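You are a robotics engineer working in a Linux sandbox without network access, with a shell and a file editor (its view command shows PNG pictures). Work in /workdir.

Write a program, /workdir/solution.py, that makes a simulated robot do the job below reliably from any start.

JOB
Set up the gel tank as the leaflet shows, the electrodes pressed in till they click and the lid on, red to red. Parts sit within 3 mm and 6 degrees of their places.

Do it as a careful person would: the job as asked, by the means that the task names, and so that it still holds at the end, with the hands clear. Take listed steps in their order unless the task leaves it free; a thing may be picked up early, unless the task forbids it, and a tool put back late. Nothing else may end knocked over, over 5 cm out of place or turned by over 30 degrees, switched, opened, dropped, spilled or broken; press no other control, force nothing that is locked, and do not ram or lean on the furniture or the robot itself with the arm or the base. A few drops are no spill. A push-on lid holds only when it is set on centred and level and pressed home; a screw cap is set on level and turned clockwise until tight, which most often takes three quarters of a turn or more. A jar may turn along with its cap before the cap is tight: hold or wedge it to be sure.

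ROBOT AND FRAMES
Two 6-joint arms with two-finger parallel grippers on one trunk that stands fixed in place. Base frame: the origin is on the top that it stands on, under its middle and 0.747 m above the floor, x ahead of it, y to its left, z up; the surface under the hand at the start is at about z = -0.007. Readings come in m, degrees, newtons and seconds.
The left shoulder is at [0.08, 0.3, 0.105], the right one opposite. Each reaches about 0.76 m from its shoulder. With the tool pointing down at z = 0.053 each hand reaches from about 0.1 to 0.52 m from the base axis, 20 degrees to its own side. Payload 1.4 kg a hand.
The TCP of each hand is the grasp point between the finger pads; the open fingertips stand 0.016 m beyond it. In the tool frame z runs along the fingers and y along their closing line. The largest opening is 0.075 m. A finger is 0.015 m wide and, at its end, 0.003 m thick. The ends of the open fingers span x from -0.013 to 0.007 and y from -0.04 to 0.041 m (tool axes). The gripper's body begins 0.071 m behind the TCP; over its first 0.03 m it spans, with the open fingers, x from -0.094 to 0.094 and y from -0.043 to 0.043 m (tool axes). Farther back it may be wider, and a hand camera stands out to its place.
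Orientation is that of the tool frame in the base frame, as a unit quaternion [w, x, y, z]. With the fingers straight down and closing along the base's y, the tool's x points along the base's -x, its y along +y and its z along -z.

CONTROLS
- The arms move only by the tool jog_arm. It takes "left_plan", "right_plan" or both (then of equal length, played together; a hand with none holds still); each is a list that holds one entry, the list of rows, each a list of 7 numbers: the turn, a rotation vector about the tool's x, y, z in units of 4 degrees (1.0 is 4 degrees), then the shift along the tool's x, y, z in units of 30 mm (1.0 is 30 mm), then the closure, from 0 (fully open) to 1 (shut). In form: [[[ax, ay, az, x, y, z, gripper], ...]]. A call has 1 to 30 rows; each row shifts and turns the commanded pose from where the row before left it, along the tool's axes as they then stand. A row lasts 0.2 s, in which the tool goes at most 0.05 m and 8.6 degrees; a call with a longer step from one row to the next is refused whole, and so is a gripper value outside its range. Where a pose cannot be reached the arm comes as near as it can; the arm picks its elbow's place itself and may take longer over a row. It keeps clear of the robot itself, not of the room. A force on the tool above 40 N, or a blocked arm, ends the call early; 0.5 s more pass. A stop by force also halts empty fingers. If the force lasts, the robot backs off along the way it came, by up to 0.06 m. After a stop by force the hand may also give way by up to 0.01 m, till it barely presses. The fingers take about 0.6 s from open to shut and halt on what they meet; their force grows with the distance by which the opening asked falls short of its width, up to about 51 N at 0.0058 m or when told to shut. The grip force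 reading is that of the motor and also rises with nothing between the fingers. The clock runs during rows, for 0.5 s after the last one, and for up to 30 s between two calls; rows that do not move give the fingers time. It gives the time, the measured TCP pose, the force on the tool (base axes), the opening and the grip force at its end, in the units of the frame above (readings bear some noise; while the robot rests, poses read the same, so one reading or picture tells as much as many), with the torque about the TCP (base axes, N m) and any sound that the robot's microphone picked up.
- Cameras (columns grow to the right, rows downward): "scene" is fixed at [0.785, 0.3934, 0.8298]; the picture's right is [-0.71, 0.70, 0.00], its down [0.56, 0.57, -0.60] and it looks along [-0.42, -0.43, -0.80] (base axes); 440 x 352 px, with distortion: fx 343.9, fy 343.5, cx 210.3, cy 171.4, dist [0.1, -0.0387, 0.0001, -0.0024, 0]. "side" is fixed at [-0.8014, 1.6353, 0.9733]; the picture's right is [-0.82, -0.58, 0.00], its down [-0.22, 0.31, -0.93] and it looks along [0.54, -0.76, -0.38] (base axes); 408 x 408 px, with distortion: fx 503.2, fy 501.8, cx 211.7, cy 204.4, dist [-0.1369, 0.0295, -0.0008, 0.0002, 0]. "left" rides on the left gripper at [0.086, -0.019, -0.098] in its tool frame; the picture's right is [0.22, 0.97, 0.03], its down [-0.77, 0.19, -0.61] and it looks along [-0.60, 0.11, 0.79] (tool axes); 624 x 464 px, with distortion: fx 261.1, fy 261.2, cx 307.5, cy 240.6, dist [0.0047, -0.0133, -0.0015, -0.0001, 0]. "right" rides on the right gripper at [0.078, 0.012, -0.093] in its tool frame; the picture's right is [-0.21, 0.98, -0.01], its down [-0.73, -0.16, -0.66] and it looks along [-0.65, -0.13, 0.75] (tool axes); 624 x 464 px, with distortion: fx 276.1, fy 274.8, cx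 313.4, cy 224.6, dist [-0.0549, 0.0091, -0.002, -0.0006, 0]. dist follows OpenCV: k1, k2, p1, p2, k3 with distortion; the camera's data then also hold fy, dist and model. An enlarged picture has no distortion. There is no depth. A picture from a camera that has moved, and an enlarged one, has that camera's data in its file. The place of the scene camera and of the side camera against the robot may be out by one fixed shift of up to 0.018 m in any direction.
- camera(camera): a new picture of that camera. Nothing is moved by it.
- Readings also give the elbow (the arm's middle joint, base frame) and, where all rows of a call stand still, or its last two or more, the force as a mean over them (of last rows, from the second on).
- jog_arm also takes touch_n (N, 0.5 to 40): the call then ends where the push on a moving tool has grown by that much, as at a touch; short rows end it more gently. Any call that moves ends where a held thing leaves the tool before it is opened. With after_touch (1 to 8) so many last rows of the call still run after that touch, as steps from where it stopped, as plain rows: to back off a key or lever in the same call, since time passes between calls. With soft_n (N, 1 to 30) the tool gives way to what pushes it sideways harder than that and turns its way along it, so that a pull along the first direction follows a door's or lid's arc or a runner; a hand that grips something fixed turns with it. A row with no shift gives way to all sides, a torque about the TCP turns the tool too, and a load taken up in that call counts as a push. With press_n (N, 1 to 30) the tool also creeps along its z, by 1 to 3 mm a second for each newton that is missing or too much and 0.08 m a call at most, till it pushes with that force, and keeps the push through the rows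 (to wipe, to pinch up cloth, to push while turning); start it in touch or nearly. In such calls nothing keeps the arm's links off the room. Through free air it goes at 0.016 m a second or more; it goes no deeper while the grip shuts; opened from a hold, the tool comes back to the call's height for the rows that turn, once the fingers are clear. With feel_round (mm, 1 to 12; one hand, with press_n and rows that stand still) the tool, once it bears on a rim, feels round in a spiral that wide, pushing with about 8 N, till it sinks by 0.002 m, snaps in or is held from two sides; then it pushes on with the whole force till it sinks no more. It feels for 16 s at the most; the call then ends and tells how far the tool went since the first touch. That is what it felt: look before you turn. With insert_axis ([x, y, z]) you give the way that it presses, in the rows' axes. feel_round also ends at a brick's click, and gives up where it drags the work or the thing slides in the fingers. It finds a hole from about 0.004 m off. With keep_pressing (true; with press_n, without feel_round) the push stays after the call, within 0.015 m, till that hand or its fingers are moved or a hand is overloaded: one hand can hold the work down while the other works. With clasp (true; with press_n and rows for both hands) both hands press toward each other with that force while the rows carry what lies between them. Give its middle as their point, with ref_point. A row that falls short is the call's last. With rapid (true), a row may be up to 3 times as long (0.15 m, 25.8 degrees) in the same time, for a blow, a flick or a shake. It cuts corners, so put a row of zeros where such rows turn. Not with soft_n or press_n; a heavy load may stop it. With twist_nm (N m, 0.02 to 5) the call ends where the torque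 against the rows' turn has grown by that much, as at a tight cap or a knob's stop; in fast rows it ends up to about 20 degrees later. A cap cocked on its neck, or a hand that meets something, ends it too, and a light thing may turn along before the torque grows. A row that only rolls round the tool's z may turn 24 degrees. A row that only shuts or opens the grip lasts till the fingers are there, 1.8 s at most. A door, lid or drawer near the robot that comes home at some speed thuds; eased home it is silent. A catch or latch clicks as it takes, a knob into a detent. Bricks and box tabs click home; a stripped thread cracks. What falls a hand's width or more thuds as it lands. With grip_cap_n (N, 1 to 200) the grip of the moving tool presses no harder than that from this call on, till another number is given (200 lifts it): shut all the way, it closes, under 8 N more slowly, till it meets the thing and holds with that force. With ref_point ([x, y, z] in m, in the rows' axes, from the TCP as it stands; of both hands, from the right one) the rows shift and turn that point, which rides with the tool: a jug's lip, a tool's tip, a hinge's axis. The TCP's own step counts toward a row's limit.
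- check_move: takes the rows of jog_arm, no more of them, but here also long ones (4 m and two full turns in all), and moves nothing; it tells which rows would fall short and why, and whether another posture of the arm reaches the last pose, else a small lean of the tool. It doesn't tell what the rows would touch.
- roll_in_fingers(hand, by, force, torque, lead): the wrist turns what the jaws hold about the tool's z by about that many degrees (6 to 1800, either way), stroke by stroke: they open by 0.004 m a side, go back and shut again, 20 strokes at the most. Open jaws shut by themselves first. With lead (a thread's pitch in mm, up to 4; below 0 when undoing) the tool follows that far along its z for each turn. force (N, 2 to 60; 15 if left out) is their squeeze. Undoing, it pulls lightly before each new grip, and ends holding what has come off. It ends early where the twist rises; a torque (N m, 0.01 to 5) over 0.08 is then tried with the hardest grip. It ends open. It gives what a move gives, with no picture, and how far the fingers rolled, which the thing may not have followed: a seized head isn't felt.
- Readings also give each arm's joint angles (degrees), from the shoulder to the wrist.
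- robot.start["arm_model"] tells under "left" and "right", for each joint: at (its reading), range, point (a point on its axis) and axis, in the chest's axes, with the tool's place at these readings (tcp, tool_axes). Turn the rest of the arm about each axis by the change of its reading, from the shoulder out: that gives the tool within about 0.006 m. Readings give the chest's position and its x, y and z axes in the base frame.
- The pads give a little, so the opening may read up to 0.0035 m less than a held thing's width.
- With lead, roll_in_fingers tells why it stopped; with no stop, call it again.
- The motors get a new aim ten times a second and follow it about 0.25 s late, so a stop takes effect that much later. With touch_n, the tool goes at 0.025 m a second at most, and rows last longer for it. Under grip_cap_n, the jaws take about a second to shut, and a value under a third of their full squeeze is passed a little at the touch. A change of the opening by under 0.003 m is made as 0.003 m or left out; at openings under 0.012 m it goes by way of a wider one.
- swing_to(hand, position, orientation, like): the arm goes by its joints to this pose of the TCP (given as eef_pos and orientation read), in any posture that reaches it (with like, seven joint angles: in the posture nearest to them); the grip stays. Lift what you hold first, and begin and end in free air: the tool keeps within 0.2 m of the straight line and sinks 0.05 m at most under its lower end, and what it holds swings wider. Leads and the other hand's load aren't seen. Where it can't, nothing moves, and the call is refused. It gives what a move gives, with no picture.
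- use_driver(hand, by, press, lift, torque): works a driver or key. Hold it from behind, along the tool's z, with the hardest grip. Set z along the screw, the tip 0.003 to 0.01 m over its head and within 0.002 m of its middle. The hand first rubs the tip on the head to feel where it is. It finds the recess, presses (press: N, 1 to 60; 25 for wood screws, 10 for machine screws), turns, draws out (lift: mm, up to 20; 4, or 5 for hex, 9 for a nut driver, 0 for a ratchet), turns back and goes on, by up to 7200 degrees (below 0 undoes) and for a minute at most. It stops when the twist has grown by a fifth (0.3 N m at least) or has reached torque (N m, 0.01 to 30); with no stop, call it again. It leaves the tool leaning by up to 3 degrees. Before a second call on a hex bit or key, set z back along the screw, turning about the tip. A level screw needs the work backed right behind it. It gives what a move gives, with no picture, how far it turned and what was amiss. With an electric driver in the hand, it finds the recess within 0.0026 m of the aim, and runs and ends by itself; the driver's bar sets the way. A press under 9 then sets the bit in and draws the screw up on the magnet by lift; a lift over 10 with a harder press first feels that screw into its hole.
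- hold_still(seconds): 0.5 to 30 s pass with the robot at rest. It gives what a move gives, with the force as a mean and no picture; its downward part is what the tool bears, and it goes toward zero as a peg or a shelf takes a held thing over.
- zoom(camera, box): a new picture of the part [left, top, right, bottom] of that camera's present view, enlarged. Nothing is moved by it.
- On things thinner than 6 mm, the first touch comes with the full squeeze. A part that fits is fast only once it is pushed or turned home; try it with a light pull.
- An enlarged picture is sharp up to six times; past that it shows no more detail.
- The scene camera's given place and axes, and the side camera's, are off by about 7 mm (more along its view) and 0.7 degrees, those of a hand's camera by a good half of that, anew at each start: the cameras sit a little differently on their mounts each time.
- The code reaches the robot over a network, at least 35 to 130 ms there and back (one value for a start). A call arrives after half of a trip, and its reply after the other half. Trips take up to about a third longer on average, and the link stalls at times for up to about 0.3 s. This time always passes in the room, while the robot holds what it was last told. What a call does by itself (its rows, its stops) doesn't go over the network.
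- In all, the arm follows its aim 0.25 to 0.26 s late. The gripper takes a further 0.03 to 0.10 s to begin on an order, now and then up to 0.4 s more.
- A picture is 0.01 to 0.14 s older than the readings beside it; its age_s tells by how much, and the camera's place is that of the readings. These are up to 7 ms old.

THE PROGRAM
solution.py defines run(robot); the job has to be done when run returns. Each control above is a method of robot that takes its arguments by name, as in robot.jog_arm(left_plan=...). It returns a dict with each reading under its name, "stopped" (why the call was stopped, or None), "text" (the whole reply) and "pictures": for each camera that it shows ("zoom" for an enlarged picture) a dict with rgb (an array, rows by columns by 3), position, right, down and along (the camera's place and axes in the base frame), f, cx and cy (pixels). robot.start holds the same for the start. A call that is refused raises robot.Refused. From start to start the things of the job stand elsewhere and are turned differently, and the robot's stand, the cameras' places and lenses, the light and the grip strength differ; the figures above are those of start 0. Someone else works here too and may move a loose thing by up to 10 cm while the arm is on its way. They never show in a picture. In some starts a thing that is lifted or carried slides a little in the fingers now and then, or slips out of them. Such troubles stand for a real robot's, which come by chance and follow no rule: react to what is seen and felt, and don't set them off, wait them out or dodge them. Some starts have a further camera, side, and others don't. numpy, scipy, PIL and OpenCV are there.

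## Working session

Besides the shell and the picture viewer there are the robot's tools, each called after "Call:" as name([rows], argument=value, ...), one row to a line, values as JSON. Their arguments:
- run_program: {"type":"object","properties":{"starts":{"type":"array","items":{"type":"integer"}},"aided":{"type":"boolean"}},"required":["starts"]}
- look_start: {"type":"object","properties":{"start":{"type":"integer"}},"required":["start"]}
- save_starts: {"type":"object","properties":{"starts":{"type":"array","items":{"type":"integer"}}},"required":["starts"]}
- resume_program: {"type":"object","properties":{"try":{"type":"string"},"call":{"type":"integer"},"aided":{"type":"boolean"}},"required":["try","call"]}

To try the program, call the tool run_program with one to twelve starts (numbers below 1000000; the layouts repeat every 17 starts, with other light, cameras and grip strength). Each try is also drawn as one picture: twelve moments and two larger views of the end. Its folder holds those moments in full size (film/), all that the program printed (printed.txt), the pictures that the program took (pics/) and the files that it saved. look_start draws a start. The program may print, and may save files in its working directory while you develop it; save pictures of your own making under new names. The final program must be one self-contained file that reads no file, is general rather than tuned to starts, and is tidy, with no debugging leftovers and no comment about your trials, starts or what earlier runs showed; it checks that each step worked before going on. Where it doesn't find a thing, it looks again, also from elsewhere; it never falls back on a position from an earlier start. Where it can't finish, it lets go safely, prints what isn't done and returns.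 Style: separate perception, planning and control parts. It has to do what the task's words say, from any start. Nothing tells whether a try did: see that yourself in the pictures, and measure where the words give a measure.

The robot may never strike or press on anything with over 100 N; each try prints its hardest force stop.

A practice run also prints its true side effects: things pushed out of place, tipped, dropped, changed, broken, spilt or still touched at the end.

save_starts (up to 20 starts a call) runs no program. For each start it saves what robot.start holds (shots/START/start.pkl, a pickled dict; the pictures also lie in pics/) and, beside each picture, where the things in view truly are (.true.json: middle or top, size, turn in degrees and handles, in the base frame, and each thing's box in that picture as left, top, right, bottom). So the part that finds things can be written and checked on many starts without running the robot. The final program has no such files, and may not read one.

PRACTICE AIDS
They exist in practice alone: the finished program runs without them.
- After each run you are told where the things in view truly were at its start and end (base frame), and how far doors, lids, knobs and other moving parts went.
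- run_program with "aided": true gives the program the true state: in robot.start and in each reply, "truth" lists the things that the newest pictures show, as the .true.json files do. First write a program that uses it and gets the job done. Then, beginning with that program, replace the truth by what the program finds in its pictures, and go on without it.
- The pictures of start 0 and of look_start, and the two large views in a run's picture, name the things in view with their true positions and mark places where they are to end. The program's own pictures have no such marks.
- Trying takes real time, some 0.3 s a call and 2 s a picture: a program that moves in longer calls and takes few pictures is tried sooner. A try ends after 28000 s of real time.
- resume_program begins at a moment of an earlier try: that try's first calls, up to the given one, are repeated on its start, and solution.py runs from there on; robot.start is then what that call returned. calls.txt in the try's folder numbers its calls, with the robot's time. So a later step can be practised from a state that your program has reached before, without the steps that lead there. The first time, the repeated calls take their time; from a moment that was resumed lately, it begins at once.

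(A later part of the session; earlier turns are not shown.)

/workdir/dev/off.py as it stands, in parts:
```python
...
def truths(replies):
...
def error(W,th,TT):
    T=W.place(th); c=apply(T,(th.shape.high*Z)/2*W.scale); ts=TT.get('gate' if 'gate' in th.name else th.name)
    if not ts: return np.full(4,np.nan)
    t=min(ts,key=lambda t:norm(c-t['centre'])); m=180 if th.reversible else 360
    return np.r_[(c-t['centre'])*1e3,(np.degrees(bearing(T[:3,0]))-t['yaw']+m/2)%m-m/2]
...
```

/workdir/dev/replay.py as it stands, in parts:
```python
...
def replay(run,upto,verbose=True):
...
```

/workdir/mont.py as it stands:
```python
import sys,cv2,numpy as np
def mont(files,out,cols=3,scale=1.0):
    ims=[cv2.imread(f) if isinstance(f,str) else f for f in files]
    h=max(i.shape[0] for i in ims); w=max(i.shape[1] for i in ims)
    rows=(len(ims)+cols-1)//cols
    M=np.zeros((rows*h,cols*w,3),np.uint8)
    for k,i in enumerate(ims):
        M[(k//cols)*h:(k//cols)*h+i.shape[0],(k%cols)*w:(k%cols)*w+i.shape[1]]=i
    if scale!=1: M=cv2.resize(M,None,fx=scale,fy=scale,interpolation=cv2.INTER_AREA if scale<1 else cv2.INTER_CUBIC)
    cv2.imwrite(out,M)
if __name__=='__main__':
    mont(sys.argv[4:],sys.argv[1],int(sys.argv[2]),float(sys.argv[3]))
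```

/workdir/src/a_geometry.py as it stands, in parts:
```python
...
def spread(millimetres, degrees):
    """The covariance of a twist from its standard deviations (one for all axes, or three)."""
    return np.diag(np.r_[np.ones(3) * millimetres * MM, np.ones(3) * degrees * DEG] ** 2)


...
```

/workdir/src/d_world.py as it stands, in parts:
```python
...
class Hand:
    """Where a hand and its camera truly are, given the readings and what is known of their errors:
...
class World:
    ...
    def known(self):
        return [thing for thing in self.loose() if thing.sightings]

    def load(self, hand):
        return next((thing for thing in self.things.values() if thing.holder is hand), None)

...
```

```bash
cd /workdir && cat src/c_vision.py; cat dev/trace.py dev/logger.py; cat tr.sh; cat dev/view.py; ls runs | tail -20; ls dev
```

```text
# ==================================================================================================
# Perception: models in a single picture
# ==================================================================================================

# Turns red, green and blue into brightness and two colour differences.
OPPONENT = np.array([[.4, .4, .4], [.71, -.71, 0], [-.41, -.41, .82]], np.float32)

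# Hue with its tolerance (degrees), and the ranges of saturation and of brightness against the table.
ANY = (0, 9)
COLOURS = {
    "red": (0, 22, (.25, 1), ANY), "orange": (31, 17, (.3, 1), ANY), "green": (125, 40, (.25, 1), ANY),
    "blue": (222, 28, (.28, 1), ANY), "tinted": (208, 25, (.12, .6), ANY), "cream": (0, 180, (0, .3), ANY),
    "grey": (0, 180, (0, .16), (.33, 9)), "black": (0, 180, (0, .5), (0, .6)),
}


class Picture:
    """A camera's picture with its lens. Points are given in the camera's axes."""

    DIRECTIONS = 12

    def __init__(self, data, white=None):
        self.rgb = np.ascontiguousarray(data["rgb"])
        self.size = np.array(self.rgb.shape[1::-1])
        self.focal = np.array([data["f"], data.get("fy", data["f"])], float)
        self.centre = np.array([data["cx"], data["cy"]], float)
        self.distortion = np.array(data.get("dist", np.zeros(5)), float)
        axes = np.transpose([data["right"], data["down"], data["along"]])
        self.place = pose(Rotation.from_matrix(axes).as_matrix(), data["position"])
        self.white = self._table_colour() if white is None else white

    def _table_colour(self):
        pixels = self.rgb[::4, ::4].reshape(-1, 3) + 1.
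        level = pixels.mean(1)
        lit = pixels[(level >= np.median(level) * .8) & (pixels.max(1) < 250)]
        lit = lit if len(lit) > 100 else pixels
        return np.median(lit / lit.mean(1, keepdims=True), axis=0) * np.percentile(level, 70)

    def project(self, points):
        x, y = np.moveaxis(np.clip(points[..., :2] / np.maximum(points[..., 2:], 1e-4), -9, 9), -1, 0)
        k1, k2, p1, p2 = self.distortion[:4]
        square = np.minimum(x * x + y * y, 3)
        gain = 1 + square * (k1 + k2 * square)
        bent = [x * gain + 2 * p1 * x * y + p2 * (square + 2 * x * x),
                y * gain + 2 * p2 * x * y + p1 * (square + 2 * y * y)]
        return np.stack(bent, -1) * self.focal + self.centre

    def rays(self, pixels):
        rays = np.ones((*pixels.shape[:-1], 3))
        rays[..., :2] = (pixels - self.centre) / self.focal
        for _ in range(12):
            rays[..., :2] += .7 * (pixels - self.project(rays)) / self.focal
        return rays

    def holds(self, pixels, border=3):
        return ((pixels > border) & (pixels < self.size - 1 - border)).all(-1)

    def index(self, pixels):
        column, row = np.moveaxis(np.clip(np.rint(pixels), 0, self.size - 1).astype(int), -1, 0)
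        return row, column

    @cached_property
    def smooth(self):
        return cv2.GaussianBlur(self.rgb.astype(np.float32), (0, 0), .6)

    @cached_property
    def opponent(self):
        return self.smooth @ OPPONENT.T

    @cached_property
    def hsv(self):
        return cv2.cvtColor((self.smooth / self.white + .05).astype(np.float32), cv2.COLOR_RGB2HSV)

    def is_coloured(self, colour, pixels=None):
        """Which of the pixels, or of all pixels, have this colour."""
        middle, tolerance, (least, most), (darkest, brightest) = COLOURS[colour]
        hsv = self.hsv if pixels is None else self.hsv[self.index(pixels)]
        hue, saturation, value = np.moveaxis(hsv, -1, 0)
        return ((abs((hue - middle + 180) % 360 - 180) <= tolerance) & (saturation >= least)
                & (saturation <= most) & (value >= darkest) & (value <= brightest))

    @cached_property
    def segments(self):
        """The ends of the straight lines in the picture."""
        darkest = (self.smooth * (self.white.min() / self.white)).min(2).astype(np.uint8)
        found = cv2.createLineSegmentDetector(cv2.LSD_REFINE_STD, 1., .6, 1.2).detect(darkest)[0]
        ends = np.zeros((0, 2, 2)) if found is None else found.reshape(-1, 2, 2).astype(float)
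        return ends[norm(ends[:, 1] - ends[:, 0], axis=1) > 5]

    def direction_bin(self, vectors):
        return np.rint(bearing(vectors) / np.pi * self.DIRECTIONS).astype(int) % self.DIRECTIONS

    @cached_property
    def line_nearness(self):
        """For each direction a map that is 1 on lines running that way and fades off them."""
        angles = bearing(self.segments[:, 1] - self.segments[:, 0])
        maps = []
        for direction in np.arange(self.DIRECTIONS) * np.pi / self.DIRECTIONS:
            canvas = np.ones(self.rgb.shape[:2], np.uint8)
            lines = self.segments[abs(np.sin(angles - direction)) < .3]
            cv2.polylines(canvas, list(np.rint(lines).astype(np.int32)), False, 0)
            maps.append(1 / (1 + (np.minimum(cv2.distanceTransform(canvas, cv2.DIST_L2, 3), 99) / 2) ** 3))
        return np.array(maps)


def cast(scene, rays):
    """Where rays from the camera enter the solids of a scene (shapes with poses), and their paints."""
    depths = [shape.hits(-place[:3, 3] @ place[:3, :3], rays @ place[:3, :3]) for shape, place in scene]
    return np.concatenate(depths, 1), np.concatenate([shape.paint for shape, _ in scene])


def transparency(scene, points):
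    """How much of each point's light gets through the scene to the camera."""
    depth, paint = cast(scene, points)
    return np.where(depth < 1, 1 - RGBA[paint, 3], 1).prod(1)


def shade(scene, rays):
    """The plain colours that the scene shows along rays, and how far off its nearest surface is."""
    depth, paint = cast(scene, rays)
    distance = np.minimum(depth.min(1) * norm(rays, axis=1), 1)
    colour, light, each = np.zeros((len(rays), 3)), np.ones((len(rays), 1)), np.arange(len(rays))
    for _ in range(4):
        nearest = depth.argmin(1)
        layer = RGBA[np.where(np.isfinite(depth[each, nearest]), paint[nearest], 0)]
        depth[each, nearest] = np.inf
        colour += light * layer[:, 3:] * layer[:, :3]
        light = light * (1 - layer[:, 3:])
    return colour, distance


class Outline:
    """The pieces of a shape's edges that should show in a picture, and the edges found near them."""

    MOST_PIECES = 700

    def __init__(self, picture, shape, place, others):
        self.picture, scene, pieces = picture, [(shape, place), *others], shape.samples
        to_eye = inv(place)[:3, 3] - pieces.point
        first, second = ((normal * to_eye).sum(1) > 0 for normal in (pieces.first, pieces.second))
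        chosen = np.flatnonzero(np.where(pieces.smooth, first ^ second, first | second)
                                & picture.holds(picture.project(apply(place, pieces.point))))
        chosen = chosen[np.linspace(0, len(chosen) - 1, min(len(chosen), self.MOST_PIECES)).astype(int)]
        light = transparency(scene, apply(place, (pieces.point + .2 * MM * pieces.outward)[chosen]))
        chosen, light = chosen[light > .4], light[light > .4]
        self.pieces = pieces = pieces[chosen]
        points = apply(place, pieces.point)
        aside = unit(np.cross(points, pieces.tangent @ place[:3, :3].T)) * points[:, 2:] / picture.focal[0]
        (left, left_depth), (right, right_depth) = shade(scene, points + aside), shade(scene, points - aside)
        self.contrast = (left - right) @ OPPONENT.T
        self.move_to(place)
        opacity = RGBA[pieces.paint, 3]
        least = (.35 + .4 * ((abs(left_depth - right_depth) > 12 * MM) & (opacity > .5))) * light
        plainness = np.clip(norm(self.contrast, axis=1) / .35, least, 1)
        self.weight = plainness * np.minimum(self.lengths / 5, 1) * opacity
        # Shade and glare can undo a moderate difference in brightness, but hardly one in colour.
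        self.contrast[:, 0] -= np.clip(self.contrast[:, 0], -.35, .35)

    def move_to(self, place):
        """Projects the pieces; slope tells how a twist of the shape shifts each across itself."""
        points, step = apply(place, self.pieces.point), 1e-5
        self.pixels = self.picture.project(points)
        gradient = np.stack([self.picture.project(points + step * axis) - self.pixels
                             for axis in place[:3, :3].T], -1) / step
        along = np.einsum("nij,nj->ni", gradient, self.pieces.tangent)
        self.lengths, self.along = norm(along, axis=1) * self.pieces.length, unit(along)
        self.across = self.along[:, ::-1] * [-1, 1]
        linear = np.einsum("ni,nij->nj", self.across, gradient)
        self.slope = np.c_[linear, np.cross(self.pieces.point, linear)]

    def search(self, reach):
        """Finds the strongest edges of fitting contrast within reach pixels of each piece."""
        steps = np.arange(-reach - 2, reach + 3)
        grid = (self.pixels[:, None, None] + self.across[:, None, None] * steps[:, None]
                + self.along[:, None, None] * np.array([-1.5, 0, 1.5])[:, None, None])
        values = cv2.remap(self.picture.opponent, grid.reshape(len(grid), -1, 2).astype(np.float32), None,
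                           cv2.INTER_LINEAR, borderMode=cv2.BORDER_REPLICATE).reshape(len(grid), 3, -1, 3)
        profile = values.mean(1)
        rise = (profile[:, 2:] - profile[:, :-2]) / 2
        power = (rise ** 2).sum(-1)
        squareness = power / (power + (((values[:, 2] - values[:, 0])[:, 1:-1] / 3) ** 2).sum(-1) + 1e-6)
        expected = norm(self.contrast, axis=1, keepdims=True)
        agreeing = np.maximum(np.einsum("ndc,nc->nd", rise, unit(self.contrast)), 0)
        response = np.where(expected > .17, agreeing, np.sqrt(power))
        before, at, after = response[:, :-2], response[:, 1:-1], response[:, 2:]
        peak = (at > before) & (at >= after)
        offset = steps[2:-2] + peak * (before - after) / np.minimum(2 * (before - 2 * at + after), -1e-6)
        faint = 1.5 + .012 * profile[:, 2:-2, 0] + 2 * expected
        strength = peak * at ** 2 / (at ** 2 + faint ** 2) * squareness[:, 1:-1] ** 3
        best = np.argsort(-strength, axis=1)[:, :reach // 2 + 2]
        self.strength, self.offset = (np.take_along_axis(v, best, 1).astype(np.float32)
                                      for v in (strength, offset))
        self.reach = reach

    def matcher(self, blur):
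        """A function from the pieces' shifts to their support and to the edges that give it."""
        shifts = np.arange(-self.reach - 3 * blur, self.reach + 3 * blur, blur / 3, dtype=np.float32)
        pull = self.strength[:, None] * np.exp(-.5 * ((shifts[:, None] - self.offset[:, None]) / blur) ** 2)
        support, target = pull.max(2), np.take_along_axis(self.offset, pull.argmax(2), 1)
        each = np.arange(len(support))

        def match(moved):
            column = np.clip(np.rint((moved - shifts[0]) * 3 / blur).astype(int), 0, len(shifts) - 1)
            return support[each, column], target[each, column]
        return match


@dataclass
class Fit:
    """A shape's pose in a camera's axes, the twist by which the edges alone would correct it, how
    firmly they fix it, the share of the outline that was found, and how much outline there was."""

    place: np.ndarray
    pull: np.ndarray
    information: np.ndarray
    quality: float
    extent: float


def best_twist(outline, twists, offset, stiffness):
    """Climbs from many twists towards the edges, held back by a prior, and keeps the best."""
    weight = outline.weight * min(1, 60 / outline.weight.sum())
    squares = (outline.slope[:, :, None] * outline.slope[:, None]).reshape(-1, 36)

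    def ranked(candidates, match):
        strain = np.einsum("ki,ij,kj->k", candidates + offset, stiffness, candidates + offset)
        return candidates[np.argsort(strain / 4 - match(candidates @ outline.slope.T)[0] @ weight)]

    for blur, count in ((max(1.5, outline.reach / 6), 40), (max(1.1, outline.reach / 14), 15), (.8, 5)):
        match = outline.matcher(blur)
        twists = ranked(twists, match)[:count]
        for _ in range(4):
            support, target = match(twists @ outline.slope.T)
            trust = support * weight * 2 / blur ** 2
            wanted = (trust * target) @ outline.slope - stiffness @ offset
            twists = np.linalg.solve((trust @ squares).reshape(-1, 6, 6) + stiffness, wanted[..., None])[..., 0]
    return ranked(twists, match)[0], match


def fit_shape(picture, shape, guess, doubt, others):
    """Fits a shape to the picture's edges near a guess with covariance doubt; None if out of sight."""
    place, outline, reach = guess, None, 0
    random = np.random.default_rng(0)
    for widening, count in ((1.5, 1200), (.15, 300), (.02, 100)):
        if outline is None or reach > 8:
            outline = Outline(picture, shape, place, others)
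            if outline.weight.sum() < 5:
                return None
        outline.move_to(place)
        swing = np.sqrt(np.einsum("ni,ij,nj->n", outline.slope, doubt, outline.slope))
        reach = max(3, reach // 3) if reach else int(np.clip(2.5 * np.percentile(swing, 80) + 2, 4, 40))
        outline.search(reach)
        twists = random.multivariate_normal(np.zeros(6), doubt * widening, min(count, reach ** 3 // 8))
        twists[0] = 0
        step, match = best_twist(outline, twists, between(guess, place), inv(doubt))
        place = place @ twist(step)
    support, target = match(outline.slope @ step)
    extent = outline.weight.sum()
    trust = 3 * support * outline.weight * min(1, 60 / extent)
    information = outline.slope.T @ (outline.slope * trust[:, None]) + inv(spread(50, 30))
    pull = np.linalg.solve(information, outline.slope.T @ (trust * (target - outline.slope @ step)))
    ways = outline.across.T * outline.weight
    weakest_way = np.linalg.eigvals(inv(ways @ outline.across + np.eye(2)) @ (ways * support) @ outline.across)
    quality = (support @ outline.weight / extent + weakest_way.real.min()) / 2
    return Fit(place, pull, information, quality, extent)


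def colour_match(picture, thing, places):
    """For each pose the share of the thing's marks that have their colour, in the worst colour."""
    shares = []
    for colour, points in thing.marks.items():
        pixels = picture.project(apply(places, points * MM))
        shares.append((picture.is_coloured(colour, pixels) & picture.holds(pixels)).mean(-1))
    return np.min(shares, axis=0)


def poses_on_lines(picture, shape, camera, resting):
    """All poses, shifted and turned on the table from resting, that put a level edge on a line."""
    rays = picture.rays(picture.segments) @ camera[:3, :3].T
    rays = rays[(unit(rays)[..., 2] < -.55).all(1)]
    edges = apply(resting, np.array([edge[:2] for edge in shape.edges]))
    runs = edges[:, 1] - edges[:, 0]
    lengths = norm(runs, axis=1)
    angles, origins = [], []
    for k in np.flatnonzero((abs(runs[:, 2]) < 1e-6) & (lengths > .28 * lengths.max())):
        ends = camera[:3, 3] + rays * (edges[k, 0, 2] - camera[2, 3]) / rays[..., 2:]
        ends = ends[abs(norm(ends[:, 1] - ends[:, 0], axis=1) / lengths[k] - .85) < .35]
        seen = np.r_[ends, ends[:, ::-1]] @ [1, 1j, 0]
        own = edges[k] @ [1, 1j, 0]
        angle = np.angle((seen[:, 1] - seen[:, 0]) / (own[1] - own[0]))
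        for mix in np.linspace([1, 0], [0, 1], max(3, int(lengths[k] / .025))):
            angles.append(angle)
            origins.append(seen @ mix - np.exp(1j * angle) * (own @ mix))
    angles, origins = np.concatenate(angles), np.concatenate(origins)
    return pose(about(Z, angles), np.outer(origins.real, X) + np.outer(origins.imag, Y)) @ resting


def line_match(picture, shape, places):
    """For each pose roughly the share of the shape's outline that lies on lines of the picture."""
    pieces = shape.samples[np.linspace(0, len(shape.samples) - 1, 150).astype(int)]
    to_eye = inv(places)[:, None, :3, 3] - pieces.point
    first, second = ((normal * to_eye).sum(-1) > 0 for normal in (pieces.first, pieces.second))
    pixels = picture.project(apply(places, pieces.point))
    runs = picture.project(apply(places, pieces.point + pieces.tangent * pieces.length[:, None])) - pixels
    weight = norm(runs, axis=-1) * ((first ^ second) + .4 * (first & second & ~pieces.smooth))
    near = picture.line_nearness[(picture.direction_bin(runs), *picture.index(pixels))]
    return (near * weight * picture.holds(pixels)).sum(1) / (weight.sum(1) + 1e-9)


def likely_places(picture, thing, places, count):
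    """The few distinct poses among many in which the thing best matches colours and lines. A drab
    part has to show a face, since seen edge-on it looks like any straight edge."""
    if thing.is_drab:
        places = places[abs((unit(places[:, :3, 3]) * places[:, :3, 0]).sum(1)) > .23]
    colours = colour_match(picture, thing, places)
    best = np.argsort(-colours, kind="stable")[:min(4000, (colours > .2).sum())]
    places, colours = places[best], colours[best]
    scores = line_match(picture, thing.shape, places) * np.minimum(colours + .4, 1)
    chosen = []
    while len(chosen) < count and len(places) and scores.max() > .22:
        best = places[scores.argmax()]
        chosen.append(best)
        apart = norm(places[:, :3, 3] - best[:3, 3], axis=1) > 6 * MM
        apart |= abs(places[:, :3, 1] @ best[:3, 1]) < np.cos(8 * DEG)
        places, scores = places[apart], scores[apart]
    return chosen


# ---- development trace ----
_TF=open('trace.txt','w')
def _p(*a): print(len(_L.log)-1,*a,file=_TF,flush=True)
_U=np.array([1e3]*3+[57.3]*3)
def _wrap(cls,name,after=None,before=None):
    f=getattr(cls,name,None)
    if f is None: return
    def g(*a,**k):
        if before: before(*a,**k)
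        try: r=f(*a,**k)
        except Exception as e:
            _p('  !',name,repr(e)); raise
        if after: after(r,*a,**k)
        return r
    setattr(cls,name,g)
_Q=[]; _SNAP={}
def _conv(r,s,*a):
    th=[x for x in a if isinstance(x,Thing)][0]; fit=[x for x in a if isinstance(x,Fit)]
    if fit: _Q.append((th.name,fit[0].quality,fit[0].extent))
_wrap(World,'convincing',_conv)
_E={}
def _inn(s,h,th,fit,*a,**k): _E[th.name]=(fit.pull-between(fit.place,s.seen_from(h,th)))*_U
_wrap(World,'take_in',before=_inn)
def _looked(tag):
    def f(r,s,hand,*a,**k):
        best={}
        for n,q,e in _Q: best[n]=max(best.get(n,(0,0)),(q,e))
        _Q.clear(); ok={t.name for t in r}; W=getattr(s,'world',s)
        _p('  ',tag,hand.side[0],' '.join(f"{n[:5].strip()}{'+' if n in ok else '-'}{q:.2f}/{e:.0f}"+(f"({norm(_E[n][:3]):.1f},{norm(_E[n][3:]):.1f})" if n in _E else '') for n,(q,e) in best.items())); _E.clear()
        _SNAP[len(_L.log)-1]=dict(side=hand.side,things={t.name:W.seen_from(hand,t) for t in W.known()},places={t.name:W.place(t) for t in W.known()},mount=W.belief[hand.mount],opening=hand.opening,scale=W.scale,tool=hand.tool(),joints=hand.joints,ok=ok,tank=W.tank.shape.drawing)
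    return f
_wrap(World,'follow',_looked('look')); _wrap(Watch,'look_closely',_looked('zoom'))
def _extra(s): return {k:v for k,v in s.reply.items() if not k.startswith(('left','right','chest','stops so','stopped in')) and k not in('t','text','pictures','truth') and v}
def _followed(r,s,poses,*a,**k):
    e=np.kron(np.eye(2),poses[-1][:3,:3])@between(poses[-1],s.hand.tool())*_U
    _p('  move',s.hand.side[0],len(poses),(poses[-1][:3,3]*1e3).round(0),'err',e.round(1),'f',s.reply[s.hand.side+'_wrist_force'],k or '',_extra(s) or '')
_wrap(Arm,'follow',_followed)
_wrap(Arm,'press',lambda r,s,*a,**k:_p('  press',a[1:],k,(s.hand.tool()[:3,3]*1e3).round(1),'f',s.reply[s.hand.side+'_wrist_force'],_extra(s)))
_wrap(Arm,'set_opening',lambda r,s,*a,**k:_p('  grip',s.hand.opening,s.reply[s.hand.side+'_grip_force'],(s.hand.tool()[:3,3]*1e3).round(1),'f',s.reply[s.hand.side+'_wrist_force'],_extra(s) or ''))
_wrap(Assembly,'take',before=lambda s,th,g,*a,**k:_p('TAKE',th.name,g.hand.side,'lean %.0f'%np.degrees(np.arcsin(g.tool[2,0])),'open %.0f'%(g.opening*1e3),(s.world.place(th)[:3,3]*1e3).round(0)),
      after=lambda r,s,th,g,*a,**k:th.holder is g.hand and _p('  in hand',(between(inv(g.tool),s.world.belief[th])*_U).round(1)))
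def _seated(r,s,step,*a,**k):
    _p('HOME' if r else 'BLOCKED',step.thing.name,min((between(s.planner.seat(step,t),s.world.place(step.thing))*_U for t in (0,1)),key=lambda e:abs(e[5])).round(1),'scale %.3f'%s.world.scale)
_wrap(Assembly,'goes_home',_seated)
_wrap(Assembly,'put_down',before=lambda s,th,pl,*a:_p('PUT',th.name,(pl[:3,3]*1e3).round(0),round(bearing(pl[:3,0])/DEG)))
_wrap(Watch,'read_leaflet',lambda r,s:_p('LEAFLET',r))
_wrap(World,'forget',before=lambda s,th:th.sightings and _p('  forget',th.name,th.sightings,(s.place(th)[:3,3]*1e3).round(0)))
_wrap(World,'detect',lambda r,s,h,p,th:r and _p('  found',th.name,(s.place(th)[:3,3]*1e3).round(0),round(bearing(s.place(th)[:3,0])/DEG),'up %.2f'%s.place(th)[2,2]))


# ---- development harness ----
import pickle as _pickle, time as _time, traceback as _tb
np.set_printoptions(suppress=True, linewidth=200)
def _lean(r):
    r={k:v for k,v in r.items() if k!='text'}
    if 'pictures' in r: r['pictures']={n:{k:v for k,v in p.items() if k!='rgb'} for n,p in r['pictures'].items()}
    return r
class _Logged:
    def __init__(s, robot): s._r=robot; s.start=robot.start; s.Refused=robot.Refused; s.log=[('start',{},_lean(robot.start))]
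    def __getattr__(s, name):
        f=getattr(s._r,name)
        def call(**kw):
            if len(s.log)>1100: raise RuntimeError('too many calls')
            r=f(**kw); s.log.append((name,kw,_lean(r))); return r
        return call
_run=run
def run(robot):
    global _L
    _L=_Logged(robot); t=_time.process_time()
    try: _run(_L)
    except Exception: print(_tb.format_exc()[-1500:])
    finally:
        _pickle.dump(_L.log,open('log.pkl','wb')); _pickle.dump(_SNAP,open('snap.pkl','wb'))
        print('calls',len(_L.log),'cpu %.0f'%(_time.process_time()-t))
#!/bin/sh
# tr.sh run [from to] : short trace
f=$(ls -d runs/$1*/ | head -1)trace.txt
if [ -z "$2" ]; then grep -E "TAKE|HOME|BLOCKED|PUT|LEAFLET|!|press|forget" $f | cut -c1-150
else awk -v a=$2 -v b=$3 '$1>=a && $1<=b' $f | grep -vE "${4:-xxxx}" | cut -c1-${5:-190}; fi
# view.py run cols scale idx... (o suffix = overlay)
exec(open('dev/off.py').read())
run=glob.glob(f'runs/{sys.argv[1]}')[0][5:]; L=load(run); S=pickle.load(open(f'runs/{run}/snap.pkl','rb')); K=make_kit(); ims=[]
for a in sys.argv[4:]:
    i=int(a.rstrip('o')); d=list(L[i][2]['pictures'].values())[0]; P=Picture(d); im=P.rgb[...,::-1].copy()
    if a.endswith('o') and i in S:
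        s=S[i]; K['tank'].shape=Shape(s.get('tank',K['tank'].shape.drawing)); tool=inv(s['mount']); tool[:3,3]/=s['scale']
        for n,T in s['things'].items():
            o=Outline(P,K[n].shape,T,[(finger_shape(round(s['opening']/MM),round(s['scale'],2)),tool)]+[(K[m].shape,U) for m,U in s['things'].items() if m!=n])
            for u,v in zip(o.pixels,o.along): cv2.line(im,tuple(((u-v)*16).astype(int)),tuple(((u+v)*16).astype(int)),(0,255,255) if n in s['ok'] else (255,0,255),1,cv2.LINE_AA,4)
    cv2.putText(im,a,(5,25),0,.8,(0,0,255),2); ims.append(im)
mont(ims,'tmp/m.png',int(sys.argv[2]),float(sys.argv[3]))
009_start20
009_start21
009_start22
009_start23
009_start24
009_start25
010_start24
011_start26
011_start28
012_start26
012_start28
012_start29
013_start34
013_start35
013_start36
013_start37
013_start38
013_start39
013_start45
013_start46
base.py
camerr.py
dimfit.py
dims.json
fingfit.py
fric.py
gates_data.py
gates_feat.py
geo.py
layouts.py
logger.py
off.py
ov1.py
regr.py
replay.py
shapes.py
show.py
show2.py
slip.py
sub.py
t_col.py
t_plan.py
t_stats.py
t_survey.py
trace.py
truth.py
view.py
```

```bash
cd /workdir && export OMP_NUM_THREADS=1; cat dev/off.py; cat dev/replay.py; tail -45 runs/013_start35/trace.txt | cut -c1-140; ls runs/013_start35/pics | tail -20
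```

```text
import os,sys,glob,pickle,time,json; sys.path[:0]=['dev','.']
for f in sorted(glob.glob('src/*.py')): exec(compile(open(f).read(),f,'exec'))
np.set_printoptions(suppress=True,linewidth=200)
from mont import mont
def load(run):
    L=pickle.load(open(f'runs/{run}/log.pkl','rb'))
    files=sorted([f for f in glob.glob(f'runs/{run}/pics/*.png') if '/000_' not in f],key=lambda f:int(f.split('/')[-1].split('_')[0]))
    n=sum(len(r.get('pictures',{})) for _,_,r in L[1:]); files=iter(files[-n:])
    for i,(_,_,r) in enumerate(L):
        for name,p in list(r.get('pictures',{}).items()):
            r['pictures'][name]=q=Lazy({k:v for k,v in p.items() if k!='rgb'}); q['file']=next(files) if i else f'runs/{run}/pics/000_{name}.png'
    return L
class Lazy(dict):
    def __missing__(s,k):
        if k!='rgb': raise KeyError(k)
        return cv2.imread(s['file'])[...,::-1].copy()
NAMES={'gel tank':'tank','gel tray':'tray','gel tank lid':'lid','casting gate':'gate','red electrode':'red electrode','black electrode':'black electrode',**{f'{c} gel comb':f'{c} comb' for c in('blue','green','orange')}}
def truths(replies):
    out={}
    for r in replies:
        new={}
        for t in r.get('truth') or []:
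            if t['name'] in NAMES: new.setdefault(NAMES[t['name']],[]).append(t)
        for k,v in new.items():
            if len(v)>=len(out.get(k,[])): out[k]=v
    return out
def error(W,th,TT):
    T=W.place(th); c=apply(T,(th.shape.high*Z)/2*W.scale); ts=TT.get('gate' if 'gate' in th.name else th.name)
    if not ts: return np.full(4,np.nan)
    t=min(ts,key=lambda t:norm(c-t['centre'])); m=180 if th.reversible else 360
    return np.r_[(c-t['centre'])*1e3,(np.degrees(bearing(T[:3,0]))-t['yaw']+m/2)%m-m/2]
def overlay(W,hand,P,z=1,things=None):
    im=cv2.resize(P.rgb[...,::-1],None,fx=z,fy=z,interpolation=cv2.INTER_CUBIC)
    tool=inv(W.belief[hand.mount])
    for o in [Outline(P,th.shape,W.seen_from(hand,th),W.screens(hand,P,th)) for th in things or W.known()]+[Outline(P,hand.fingers(),tool,[])]:
        for u,a in zip(o.pixels,o.along):
            p=(u+.5)*z-.5; cv2.line(im,tuple(((p-a*1.)*16).astype(int)),tuple(((p+a*1.)*16).astype(int)),(255,0,255),1,cv2.LINE_AA,4)
    return im
def crop_fit(P,shape,T,others=(),size=460,label=''):
    o=Outline(P,shape,T,others); o.search(3); s,_=o.matcher(.8)(np.zeros(len(o.weight)))
    lo=np.maximum(o.pixels.min(0)-6,0).astype(int); hi=np.minimum(o.pixels.max(0)+6,P.size).astype(int); z=size/(hi-lo).max()
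    im=cv2.resize(P.rgb[lo[1]:hi[1],lo[0]:hi[0],::-1],None,fx=z,fy=z,interpolation=cv2.INTER_CUBIC)
    for u,a,v,w in zip(o.pixels,o.along,s,o.weight):
        p=(u-lo+.5)*z-.5; a=a*(.5+3*w); cv2.line(im,tuple(((p-a)*16).astype(int)),tuple(((p+a)*16).astype(int)),(0,255,255) if v>.3 else (255,0,255),1,cv2.LINE_AA,4)
    cv2.putText(im,label+' %.2f/%d'%(s@o.weight/o.weight.sum(),o.weight.sum()),(3,15),0,.5,(0,0,255),2)
    return im
# replay.py RUN upto [-q]: run perception on logged pictures
exec(open('dev/off.py').read())
def replay(run,upto,verbose=True):
    L=load(run); W=World(L[0][2]); TT=truths([l[2] for l in L[:40]]); bad=0; good=0
    def st(h): return f"s{W.scale:.3f}±{W.belief.deviation('scale')[0]:.3f} t{W.table*1e3:.1f}±{W.belief.deviation('table')[0]*1e3:.1f} dq{np.degrees(W.belief[h.offsets]).round(1)}±{np.degrees(W.belief.deviation(h.offsets))[3:].round(1)} m{(between(h.read_mount,W.belief[h.mount])*1e3)[:3].round(1)}"
    if verbose: print('true scale %.3f'%(TT['lid'][0]['size'][0]/.22), st(W.hands['right']))
    for i,(n,k,r) in enumerate(L[:upto]):
        if n=='jog_arm': W.hands[list(k)[0][:-5]].take_reading(r)
        if n=='camera' and str(i) not in os.environ.get('SKIP','').split():
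            h=W.hands[k['camera']]; P=Picture(r['pictures'][h.side]); exp={t for t in W.known() if W.exposure(h,P,t)>.7 and norm(W.seen_from(h,t)[:3,3])<.36}; seen=W.follow(h,P); bad+=len(exp-seen); good+=len(seen)
            if verbose: print(i,h.side,'seen',[t.name[:5] for t in seen],'missed',[t.name[:5] for t in exp-seen],st(h))
            Zs=[Picture(l[2]['pictures']['zoom'],P.white) for l in itertools.takewhile(lambda l:l[0]=='zoom',L[i+1:])]
            for t in sorted(W.loose(),key=lambda t:t.sightings):
                if t.sightings<2 and t not in seen and W.detect(h,P,t):
                    zs=[z for z in Zs if W.exposure(h,z,t)>.5]; ok=zs and W.track(h,max(zs,key=lambda z:z.focal[0]*W.exposure(h,z,t)**3),t)
                    if verbose: print('    found',t.name,ok,error(W,t,TT).round(0),st(h))
    print(run,'seen',good,'missed',bad,'scale %.3f/%.3f'%(W.scale,TT['lid'][0]['size'][0]/.22),' '.join(f"{th.name[:3]}{th.sightings}:"+','.join('%.0f'%v for v in error(W,th,TT)) for th in W.known()))
    return W
if __name__=='__main__':
    for r in sorted(glob.glob('runs/'+sys.argv[1])):
        up=int(sys.argv[2]) or min([int(l.split()[0]) for l in open(r+'/trace.txt') if ' 230.]' in l]+[60])
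        replay(r[5:],up,'-q' not in sys.argv)
15   found blue comb [ 220. -443.   -2.] 86 up 1.00
16    zoom r blue+0.59/141(7.1,0.5)
16   found green comb [ 206. -392.   -3.] -105 up 1.00
17    zoom r green+0.63/130(3.5,0.2)
17   found orange comb [ 226. -354.    0.] -94 up 1.00
18    zoom r orang+0.49/126(3.4,0.7)
19   move r 11 [ 363. -307.  137.] err [ 0.4 -0.9  1.7 -0.3 -0.   0.1] f [-1.5, 0.3, -0.8]  
20    look r first-0.47/32 secon-0.47/32 tank+0.57/157(1.5,0.3) tray+0.52/213(0.7,0.8) lid+0.68/34(3.0,1.2) blue+0.41/55(1.4,0.5) green+0.55
20   found first gate [ 332. -516.   -2.] 80 up 1.00
21    zoom r first+0.57/87(1.0,1.1)
21   found second gate [ 362. -455.   -2.] -66 up 1.00
22    zoom r secon+0.59/113(1.8,1.1)
23   move r 12 [ 243. -437.  137.] err [ 0.9  0.8 -0.2  0.1  0.1  0.2] f [1.7, -0.1, 0.8]  
24    look r tank+0.54/216(1.7,0.6) tray+0.51/179(1.1,0.2) blue+0.38/60(0.9,0.8) green+0.41/58(0.6,0.5) orang+0.40/70(1.1,0.9) first-0.40/41
25   move r 11 [ 363. -437.  137.] err [-0.1 -0.7  1.7 -0.1  0.  -0.5] f [-2.0, 0.6, -0.7]  
26    look r first+0.45/75(0.6,1.5) secon+0.44/62(1.2,1.4) tray+0.57/231(1.8,0.5) blue-0.19/20
27   move r 14 [ 280. -300.  250.] err [-0.   0.8 -0.   0.  -0.4  0.1] f [0.8, 0.1, 0.2]  
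28   move l 6 [350. 250. 230.] err [-0.8  0.4  0.4 -0.   0.1 -0.3] f [-0.4, -0.5, 0.0]  
30   move l 10 [350. 120. 230.] err [-1.3  1.4  0.3 -0.2 -0.4  0.2] f [0.3, 0.7, -1.1]  
32   move l 13 [280. 300. 250.] err [ 2.2 -0.9  0.1  0.2 -0.   0.2] f [0.7, -0.3, 0.4]  
33   move r 14 [ 350. -100.  230.] err [-1.7 -0.4  2.1 -0.  -0.  -0. ] f [0.3, -1.4, -1.0]  
35   move r 14 [ 280. -300.  250.] err [ 1.6  1.3 -0.9 -0.1 -0.4 -0.3] f [0.4, 1.3, 1.0]  
36   move l 8 [350. 380. 230.] err [-2.2  0.3 -3.  -0.5  0.8  0.3] f [-0.4, 0.2, -0.9]  
38   move l 8 [280. 300. 250.] err [ 2.2  1.8  2.1 -0.1 -0.9 -0.1] f [-0.1, 0.9, 0.3]  
39   move r 6 [ 350. -300.  230.] err [-1.  -1.6 -1.9  0.2  0.4  0.1] f [0.3, 0.3, 0.1]  
41   move r 6 [ 280. -300.  250.] err [-0.9 -0.3 -1.3  0.1  0.   0.2] f [0.2, 0.2, -1.1]  
42   move l 8 [350. 250. 230.] err [-2.3  0.3  0.7  0.1  0.2  0. ] f [0.7, 0.3, 0.8]  
44   move l 11 [350. 120. 230.] err [-0.2 -1.3 -0.3 -0.5 -0.2  0.2] f [-0.4, 0.8, -1.9]  
46   move l 15 [280. 300. 250.] err [-0.   0.1  1.1  0.3 -0.3  0.2] f [-0.8, -1.1, -0.5]  
47   move r 16 [ 350. -100.  230.] err [-0.6 -1.2  2.2 -0.3  0.2  0.1] f [0.7, -0.3, 1.7]  
49   move r 16 [ 280. -300.  250.] err [ 2.   1.8  0.1  0.1 -0.3 -0.1] f [0.2, 1.1, -1.3]  
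50   move l 9 [350. 380. 230.] err [ 0.2 -1.3  1.6 -0.2 -0.2 -0.2] f [1.2, 0.2, 0.9]  
52   move l 9 [280. 300. 250.] err [ 1.3 -1.3 -1.4 -0.4  0.1  0. ] f [-0.2, 1.3, -1.0]  
53   move r 9 [ 350. -300.  230.] err [-1.8 -3.3 -0.2 -0.4  0.1 -0.4] f [0.7, 0.8, 0.8]  
55   move r 9 [ 280. -300.  250.] err [ 1.4  0.1  0.7  0.2 -0.4  0. ] f [-0.6, 0.3, -0.9]  
56   move l 7 [350. 250. 230.] err [ 0.4 -0.2 -0.3 -0.1  0.1  0.2] f [-0.7, 1.1, -0.7]  
58   move l 9 [350. 120. 230.] err [-0.6  2.2 -0.5  0.   0.3 -0.1] f [-0.8, 1.7, -1.2]  
60   move l 13 [280. 300. 250.] err [ 0.6 -0.   1.3  0.1  0.2  0.1] f [0.9, -0.1, 1.2]  
61   move r 13 [ 350. -100.  230.] err [ 1.4 -0.7  0.6 -0.2  0.3  0.1] f [-0.7, -0.4, -1.4]  
63   move r 13 [ 280. -300.  250.] err [-0.2 -1.4 -1.4 -0.1 -0.3  0.2] f [0.6, 0.2, 1.0]  
64   move l 8 [350. 380. 230.] err [-1.5 -0.2 -1.3  0.   0.1  0. ] f [-0.1, -0.7, -1.2]  
66   move l 8 [280. 300. 250.] err [-0.  -1.   0.9  0.1 -0.3  0. ] f [0.6, 0.6, 0.5]  
67   move r 5 [ 350. -300.  230.] err [-1.9 -0.7 -1.2 -0.1  0.4  0.1] f [-0.8, 1.0, -0.8]  
68   ! read_leaflet Defeat("the leaflet can't be read")
69   move r 5 [ 280. -300.  250.] err [-0.5 -0.   1.8 -0.2 -0.4  0.1] f [0.6, -0.1, 0.4]  
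053_left.json
053_left.png
056_left.json
056_left.png
060_right.json
060_right.png
064_left.json
064_left.png
068_right.json
068_right.png
071_left.json
071_left.png
074_left.json
074_left.png
078_right.json
078_right.png
082_left.json
082_left.png
086_right.json
086_right.png
```

```bash
cd /workdir && export OMP_NUM_THREADS=1; python3 dev/view.py 013_start35 2 1 29 31 43 34
```

```text
(no output)
```

View /workdir/tmp/m.png

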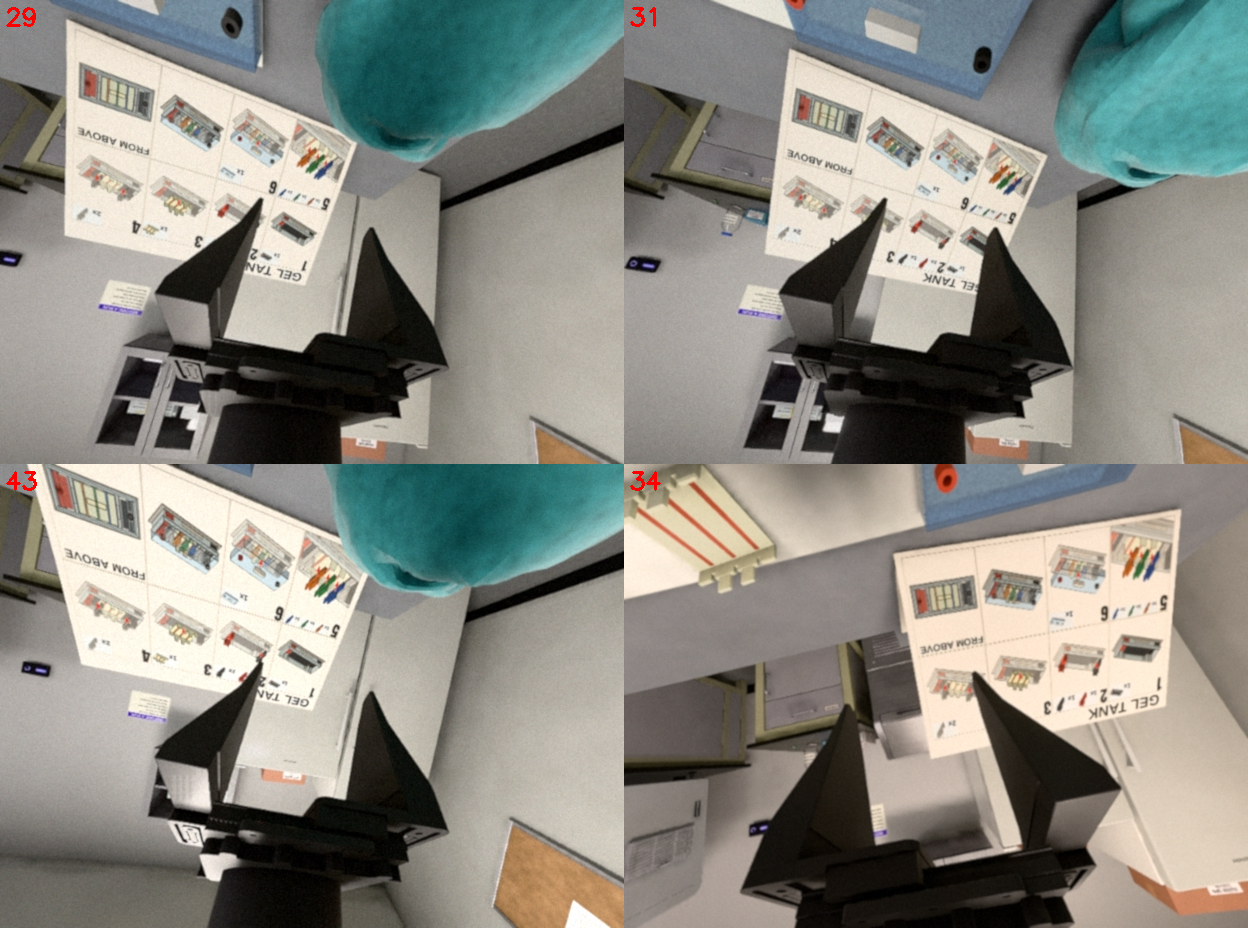

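```bash
cd /workdir && export OMP_NUM_THREADS=1; for r in 013_start34 013_start36 013_start39 013_start45 013_start46 012_start26 012_start28; do echo $r; awk '/HOME/{n=$3" "$4; c=0; f=1} f&&/ look | zoom /{c++; if(c==2){print "   ",n,$0; f=0}}' runs/$r/trace.txt | cut -c1-100; done
```

```text
013_start34
    red electrode 96    zoom r red e+0.51/105(1.7,0.7)
    black electrode 140    zoom l black+0.58/135(1.0,0.6)
    tray [-1.1 215    zoom r tray+0.65/345(0.4,0.3)
    first gate 260    zoom r first+0.52/72(0.8,0.8)
    second gate 291    zoom r secon+0.49/86(0.9,0.2)
    blue comb 325    zoom r blue+0.44/93(1.1,0.2)
    green comb 360    zoom r green+0.46/107(1.7,0.8)
    orange comb 395    zoom r orang+0.42/98(0.8,0.3)
    lid [-1.4 435    zoom l lid+0.64/104(0.7,0.2)
013_start36
    red electrode 72    zoom r red e+0.53/128(1.2,0.5)
    black electrode 112    zoom r black+0.56/116(0.8,0.4)
    tray [ 148    zoom r tray+0.64/343(1.0,0.3)
    first gate 186    zoom r first+0.63/96(0.9,1.2)
    second gate 223    zoom r secon+0.52/100(0.7,1.3)
    blue comb 265    zoom r blue+0.37/84(1.0,1.9)
    green comb 296    zoom r green+0.38/85(1.7,1.4)
    orange comb 339    zoom r orang+0.41/79(1.1,1.7)
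    lid [-1.6 400    zoom r lid+0.69/111(0.4,0.4)
013_start39
    red electrode 77    zoom r red e+0.47/112(1.4,0.5)
    black electrode 119    zoom r black+0.60/94(1.0,1.1)
    tray [ 176    zoom r tray+0.67/359(0.5,0.1)
    first gate 212    zoom r first+0.43/82(0.7,0.2)
    second gate 247    zoom r secon+0.57/83(0.5,0.7)
    blue comb 280    zoom r blue+0.56/68(0.8,0.9)
    green comb 313    zoom r green+0.47/65(0.9,1.3)
    orange comb 345    zoom r orang+0.63/69(1.4,0.3)
    lid [-2.8 390    zoom r lid+0.73/115(0.2,0.2)
013_start45
    red electrode 96    zoom r red e+0.46/110(0.8,0.8)
    black electrode 134    zoom r black+0.51/94(0.7,0.8)
    tray [ 169    zoom r tray+0.54/325(0.8,0.6)
    first gate 198    zoom r first-0.43/68(0.6,0.5)
013_start46
    red electrode 72    zoom r red e+0.51/130(1.0,0.6)
    black electrode 111    zoom r black+0.58/121(1.0,0.9)
    tray [-0.1 162    zoom r tray+0.66/320(0.8,0.5)
    first gate 194    zoom r first+0.60/84(0.8,0.2)
    second gate 238    zoom r secon+0.55/83(1.0,0.4)
    blue comb 278    zoom r blue+0.48/65(1.2,0.9)
    green comb 312    zoom r green+0.40/68(1.2,0.9)
    orange comb 351    zoom r orang+0.39/67(0.9,1.9)
    lid [-0.8 393    zoom r lid+0.65/116(0.1,0.3)
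012_start26
    red electrode 82    zoom r red e+0.56/128(1.6,0.5)
    black electrode 117    zoom l black+0.59/88(1.3,0.6)
    tray [-0.5 159    zoom r tray+0.68/354(0.9,0.4)
    first gate 192    zoom r first+0.51/82(0.9,1.6)
    second gate 227    zoom r secon+0.58/86(0.9,1.5)
    blue comb 258    zoom r blue+0.48/69(0.7,0.7)
    green comb 288    zoom r green+0.40/75(1.6,1.6)
    orange comb 321    zoom r orang+0.61/71(1.2,0.4)
012_start28
    red electrode 78    zoom r red e+0.49/130(0.8,0.4)
    black electrode 115    zoom r first-0.30/46 secon-0.30/46 black+0.54/104(0.8,0.9)
    tray [ 157    zoom r first-0.37/46 secon-0.37/46 tray+0.56/332(0.4,0.8)
```

```bash
cd /workdir && export OMP_NUM_THREADS=1; cat > tmp/playtest.py <<'E'
import sys
src=open('dev/replay.py').read().split("if __name__")[0]; exec(src)
Hand.PLAY=spread(float(sys.argv[1]),float(sys.argv[2]))
for r in sorted(glob.glob('runs/013*'))+sorted(glob.glob('runs/012_start2[68]')):
    up=min([int(l.split()[0]) for l in open(r+'/trace.txt') if ' 230.]' in l]+[60])
    import io,contextlib
    with contextlib.redirect_stdout(io.StringIO()): W=replay(r[5:],up,False)
    L=load(r[5:]); TT=truths([l[2] for l in L[:40]])
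    E=np.array([error(W,t,TT) for t in W.known()]); E=E[norm(E[:,:3],axis=1)<40]
    print(r[5:],'n',len(E),'scale err %.3f'%(W.scale-TT['lid'][0]['size'][0]/.22),'mean',E.mean(0).round(1),'std',E.std(0).round(1),flush=True)
E
(python3 tmp/playtest.py .6 .2 > tmp/p1.txt 2>&1 &  python3 tmp/playtest.py 1.3 .3 > tmp/p2.txt 2>&1; wait); cat tmp/p1.txt; echo; cat tmp/p2.txt
```

```text
013_start34 n 10 scale err -0.018 mean [-1.9  2.1  5.1  0.4] std [2.9 3.2 1.4 0.2]
013_start35 n 10 scale err 0.002 mean [ 1.7 -0.2 -1.4  0.3] std [0.7 1.4 0.6 0.3]
013_start36 n 10 scale err 0.001 mean [ 1.6  1.1 -0.6  0.1] std [0.9 1.  1.2 0.3]
013_start37 n 10 scale err 0.000 mean [ 2.  -0.7 -1.2 -0.2] std [0.7 1.6 0.7 0.5]
013_start38 n 10 scale err 0.001 mean [ 2.4 -0.4 -1.5 -0.4] std [1.4 1.3 1.2 0.3]
013_start39 n 9 scale err 0.003 mean [ 1.1  0.2 -0.9 -0.1] std [0.6 1.5 0.8 0.3]
013_start45 n 10 scale err 0.001 mean [ 1.  -0.1 -0.6  0.3] std [0.5 0.9 1.  0.2]
013_start46 n 10 scale err -0.000 mean [ 0.5  0.1  1.3 -0.3] std [0.5 0.6 0.6 0.3]
012_start26 n 10 scale err 0.002 mean [ 0.6 -0.5  0.4 -0.1] std [0.2 0.5 1.2 0.3]
012_start28 n 10 scale err 0.001 mean [-0.1  0.7  1.1 -0. ] std [1.1 0.7 1.4 0.2]

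013_start34 n 10 scale err -0.021 mean [-2.1  1.5  5.6  0.3] std [2.4 3.7 1.  0.3]
013_start35 n 10 scale err 0.004 mean [ 1.5 -0.4 -1.7  0.4] std [1.1 1.7 0.6 0.3]
013_start36 n 10 scale err 0.001 mean [ 1.7  1.  -0.6  0. ] std [0.5 1.  1.1 0.3]
013_start37 n 10 scale err 0.001 mean [ 2.1 -0.9 -1.2 -0.2] std [0.8 1.8 0.6 0.5]
013_start38 n 10 scale err 0.000 mean [ 2.3 -0.4 -1.2 -0.4] std [1.3 1.1 1.1 0.3]
013_start39 n 9 scale err 0.003 mean [ 1.3  0.  -1.  -0.1] std [0.6 1.5 0.7 0.3]
013_start45 n 10 scale err 0.002 mean [ 1.  -0.2 -0.5  0.3] std [0.5 1.2 1.1 0.2]
013_start46 n 10 scale err 0.001 mean [ 0.8  0.3  0.8 -0.3] std [0.4 0.9 0.8 0.3]
012_start26 n 10 scale err 0.002 mean [ 1.3 -0.7  0.2 -0.1] std [0.3 0.6 1.  0.2]
012_start28 n 10 scale err 0.001 mean [ 0.2  0.6  0.9 -0.1] std [1.3 0.7 1.1 0.2]
```

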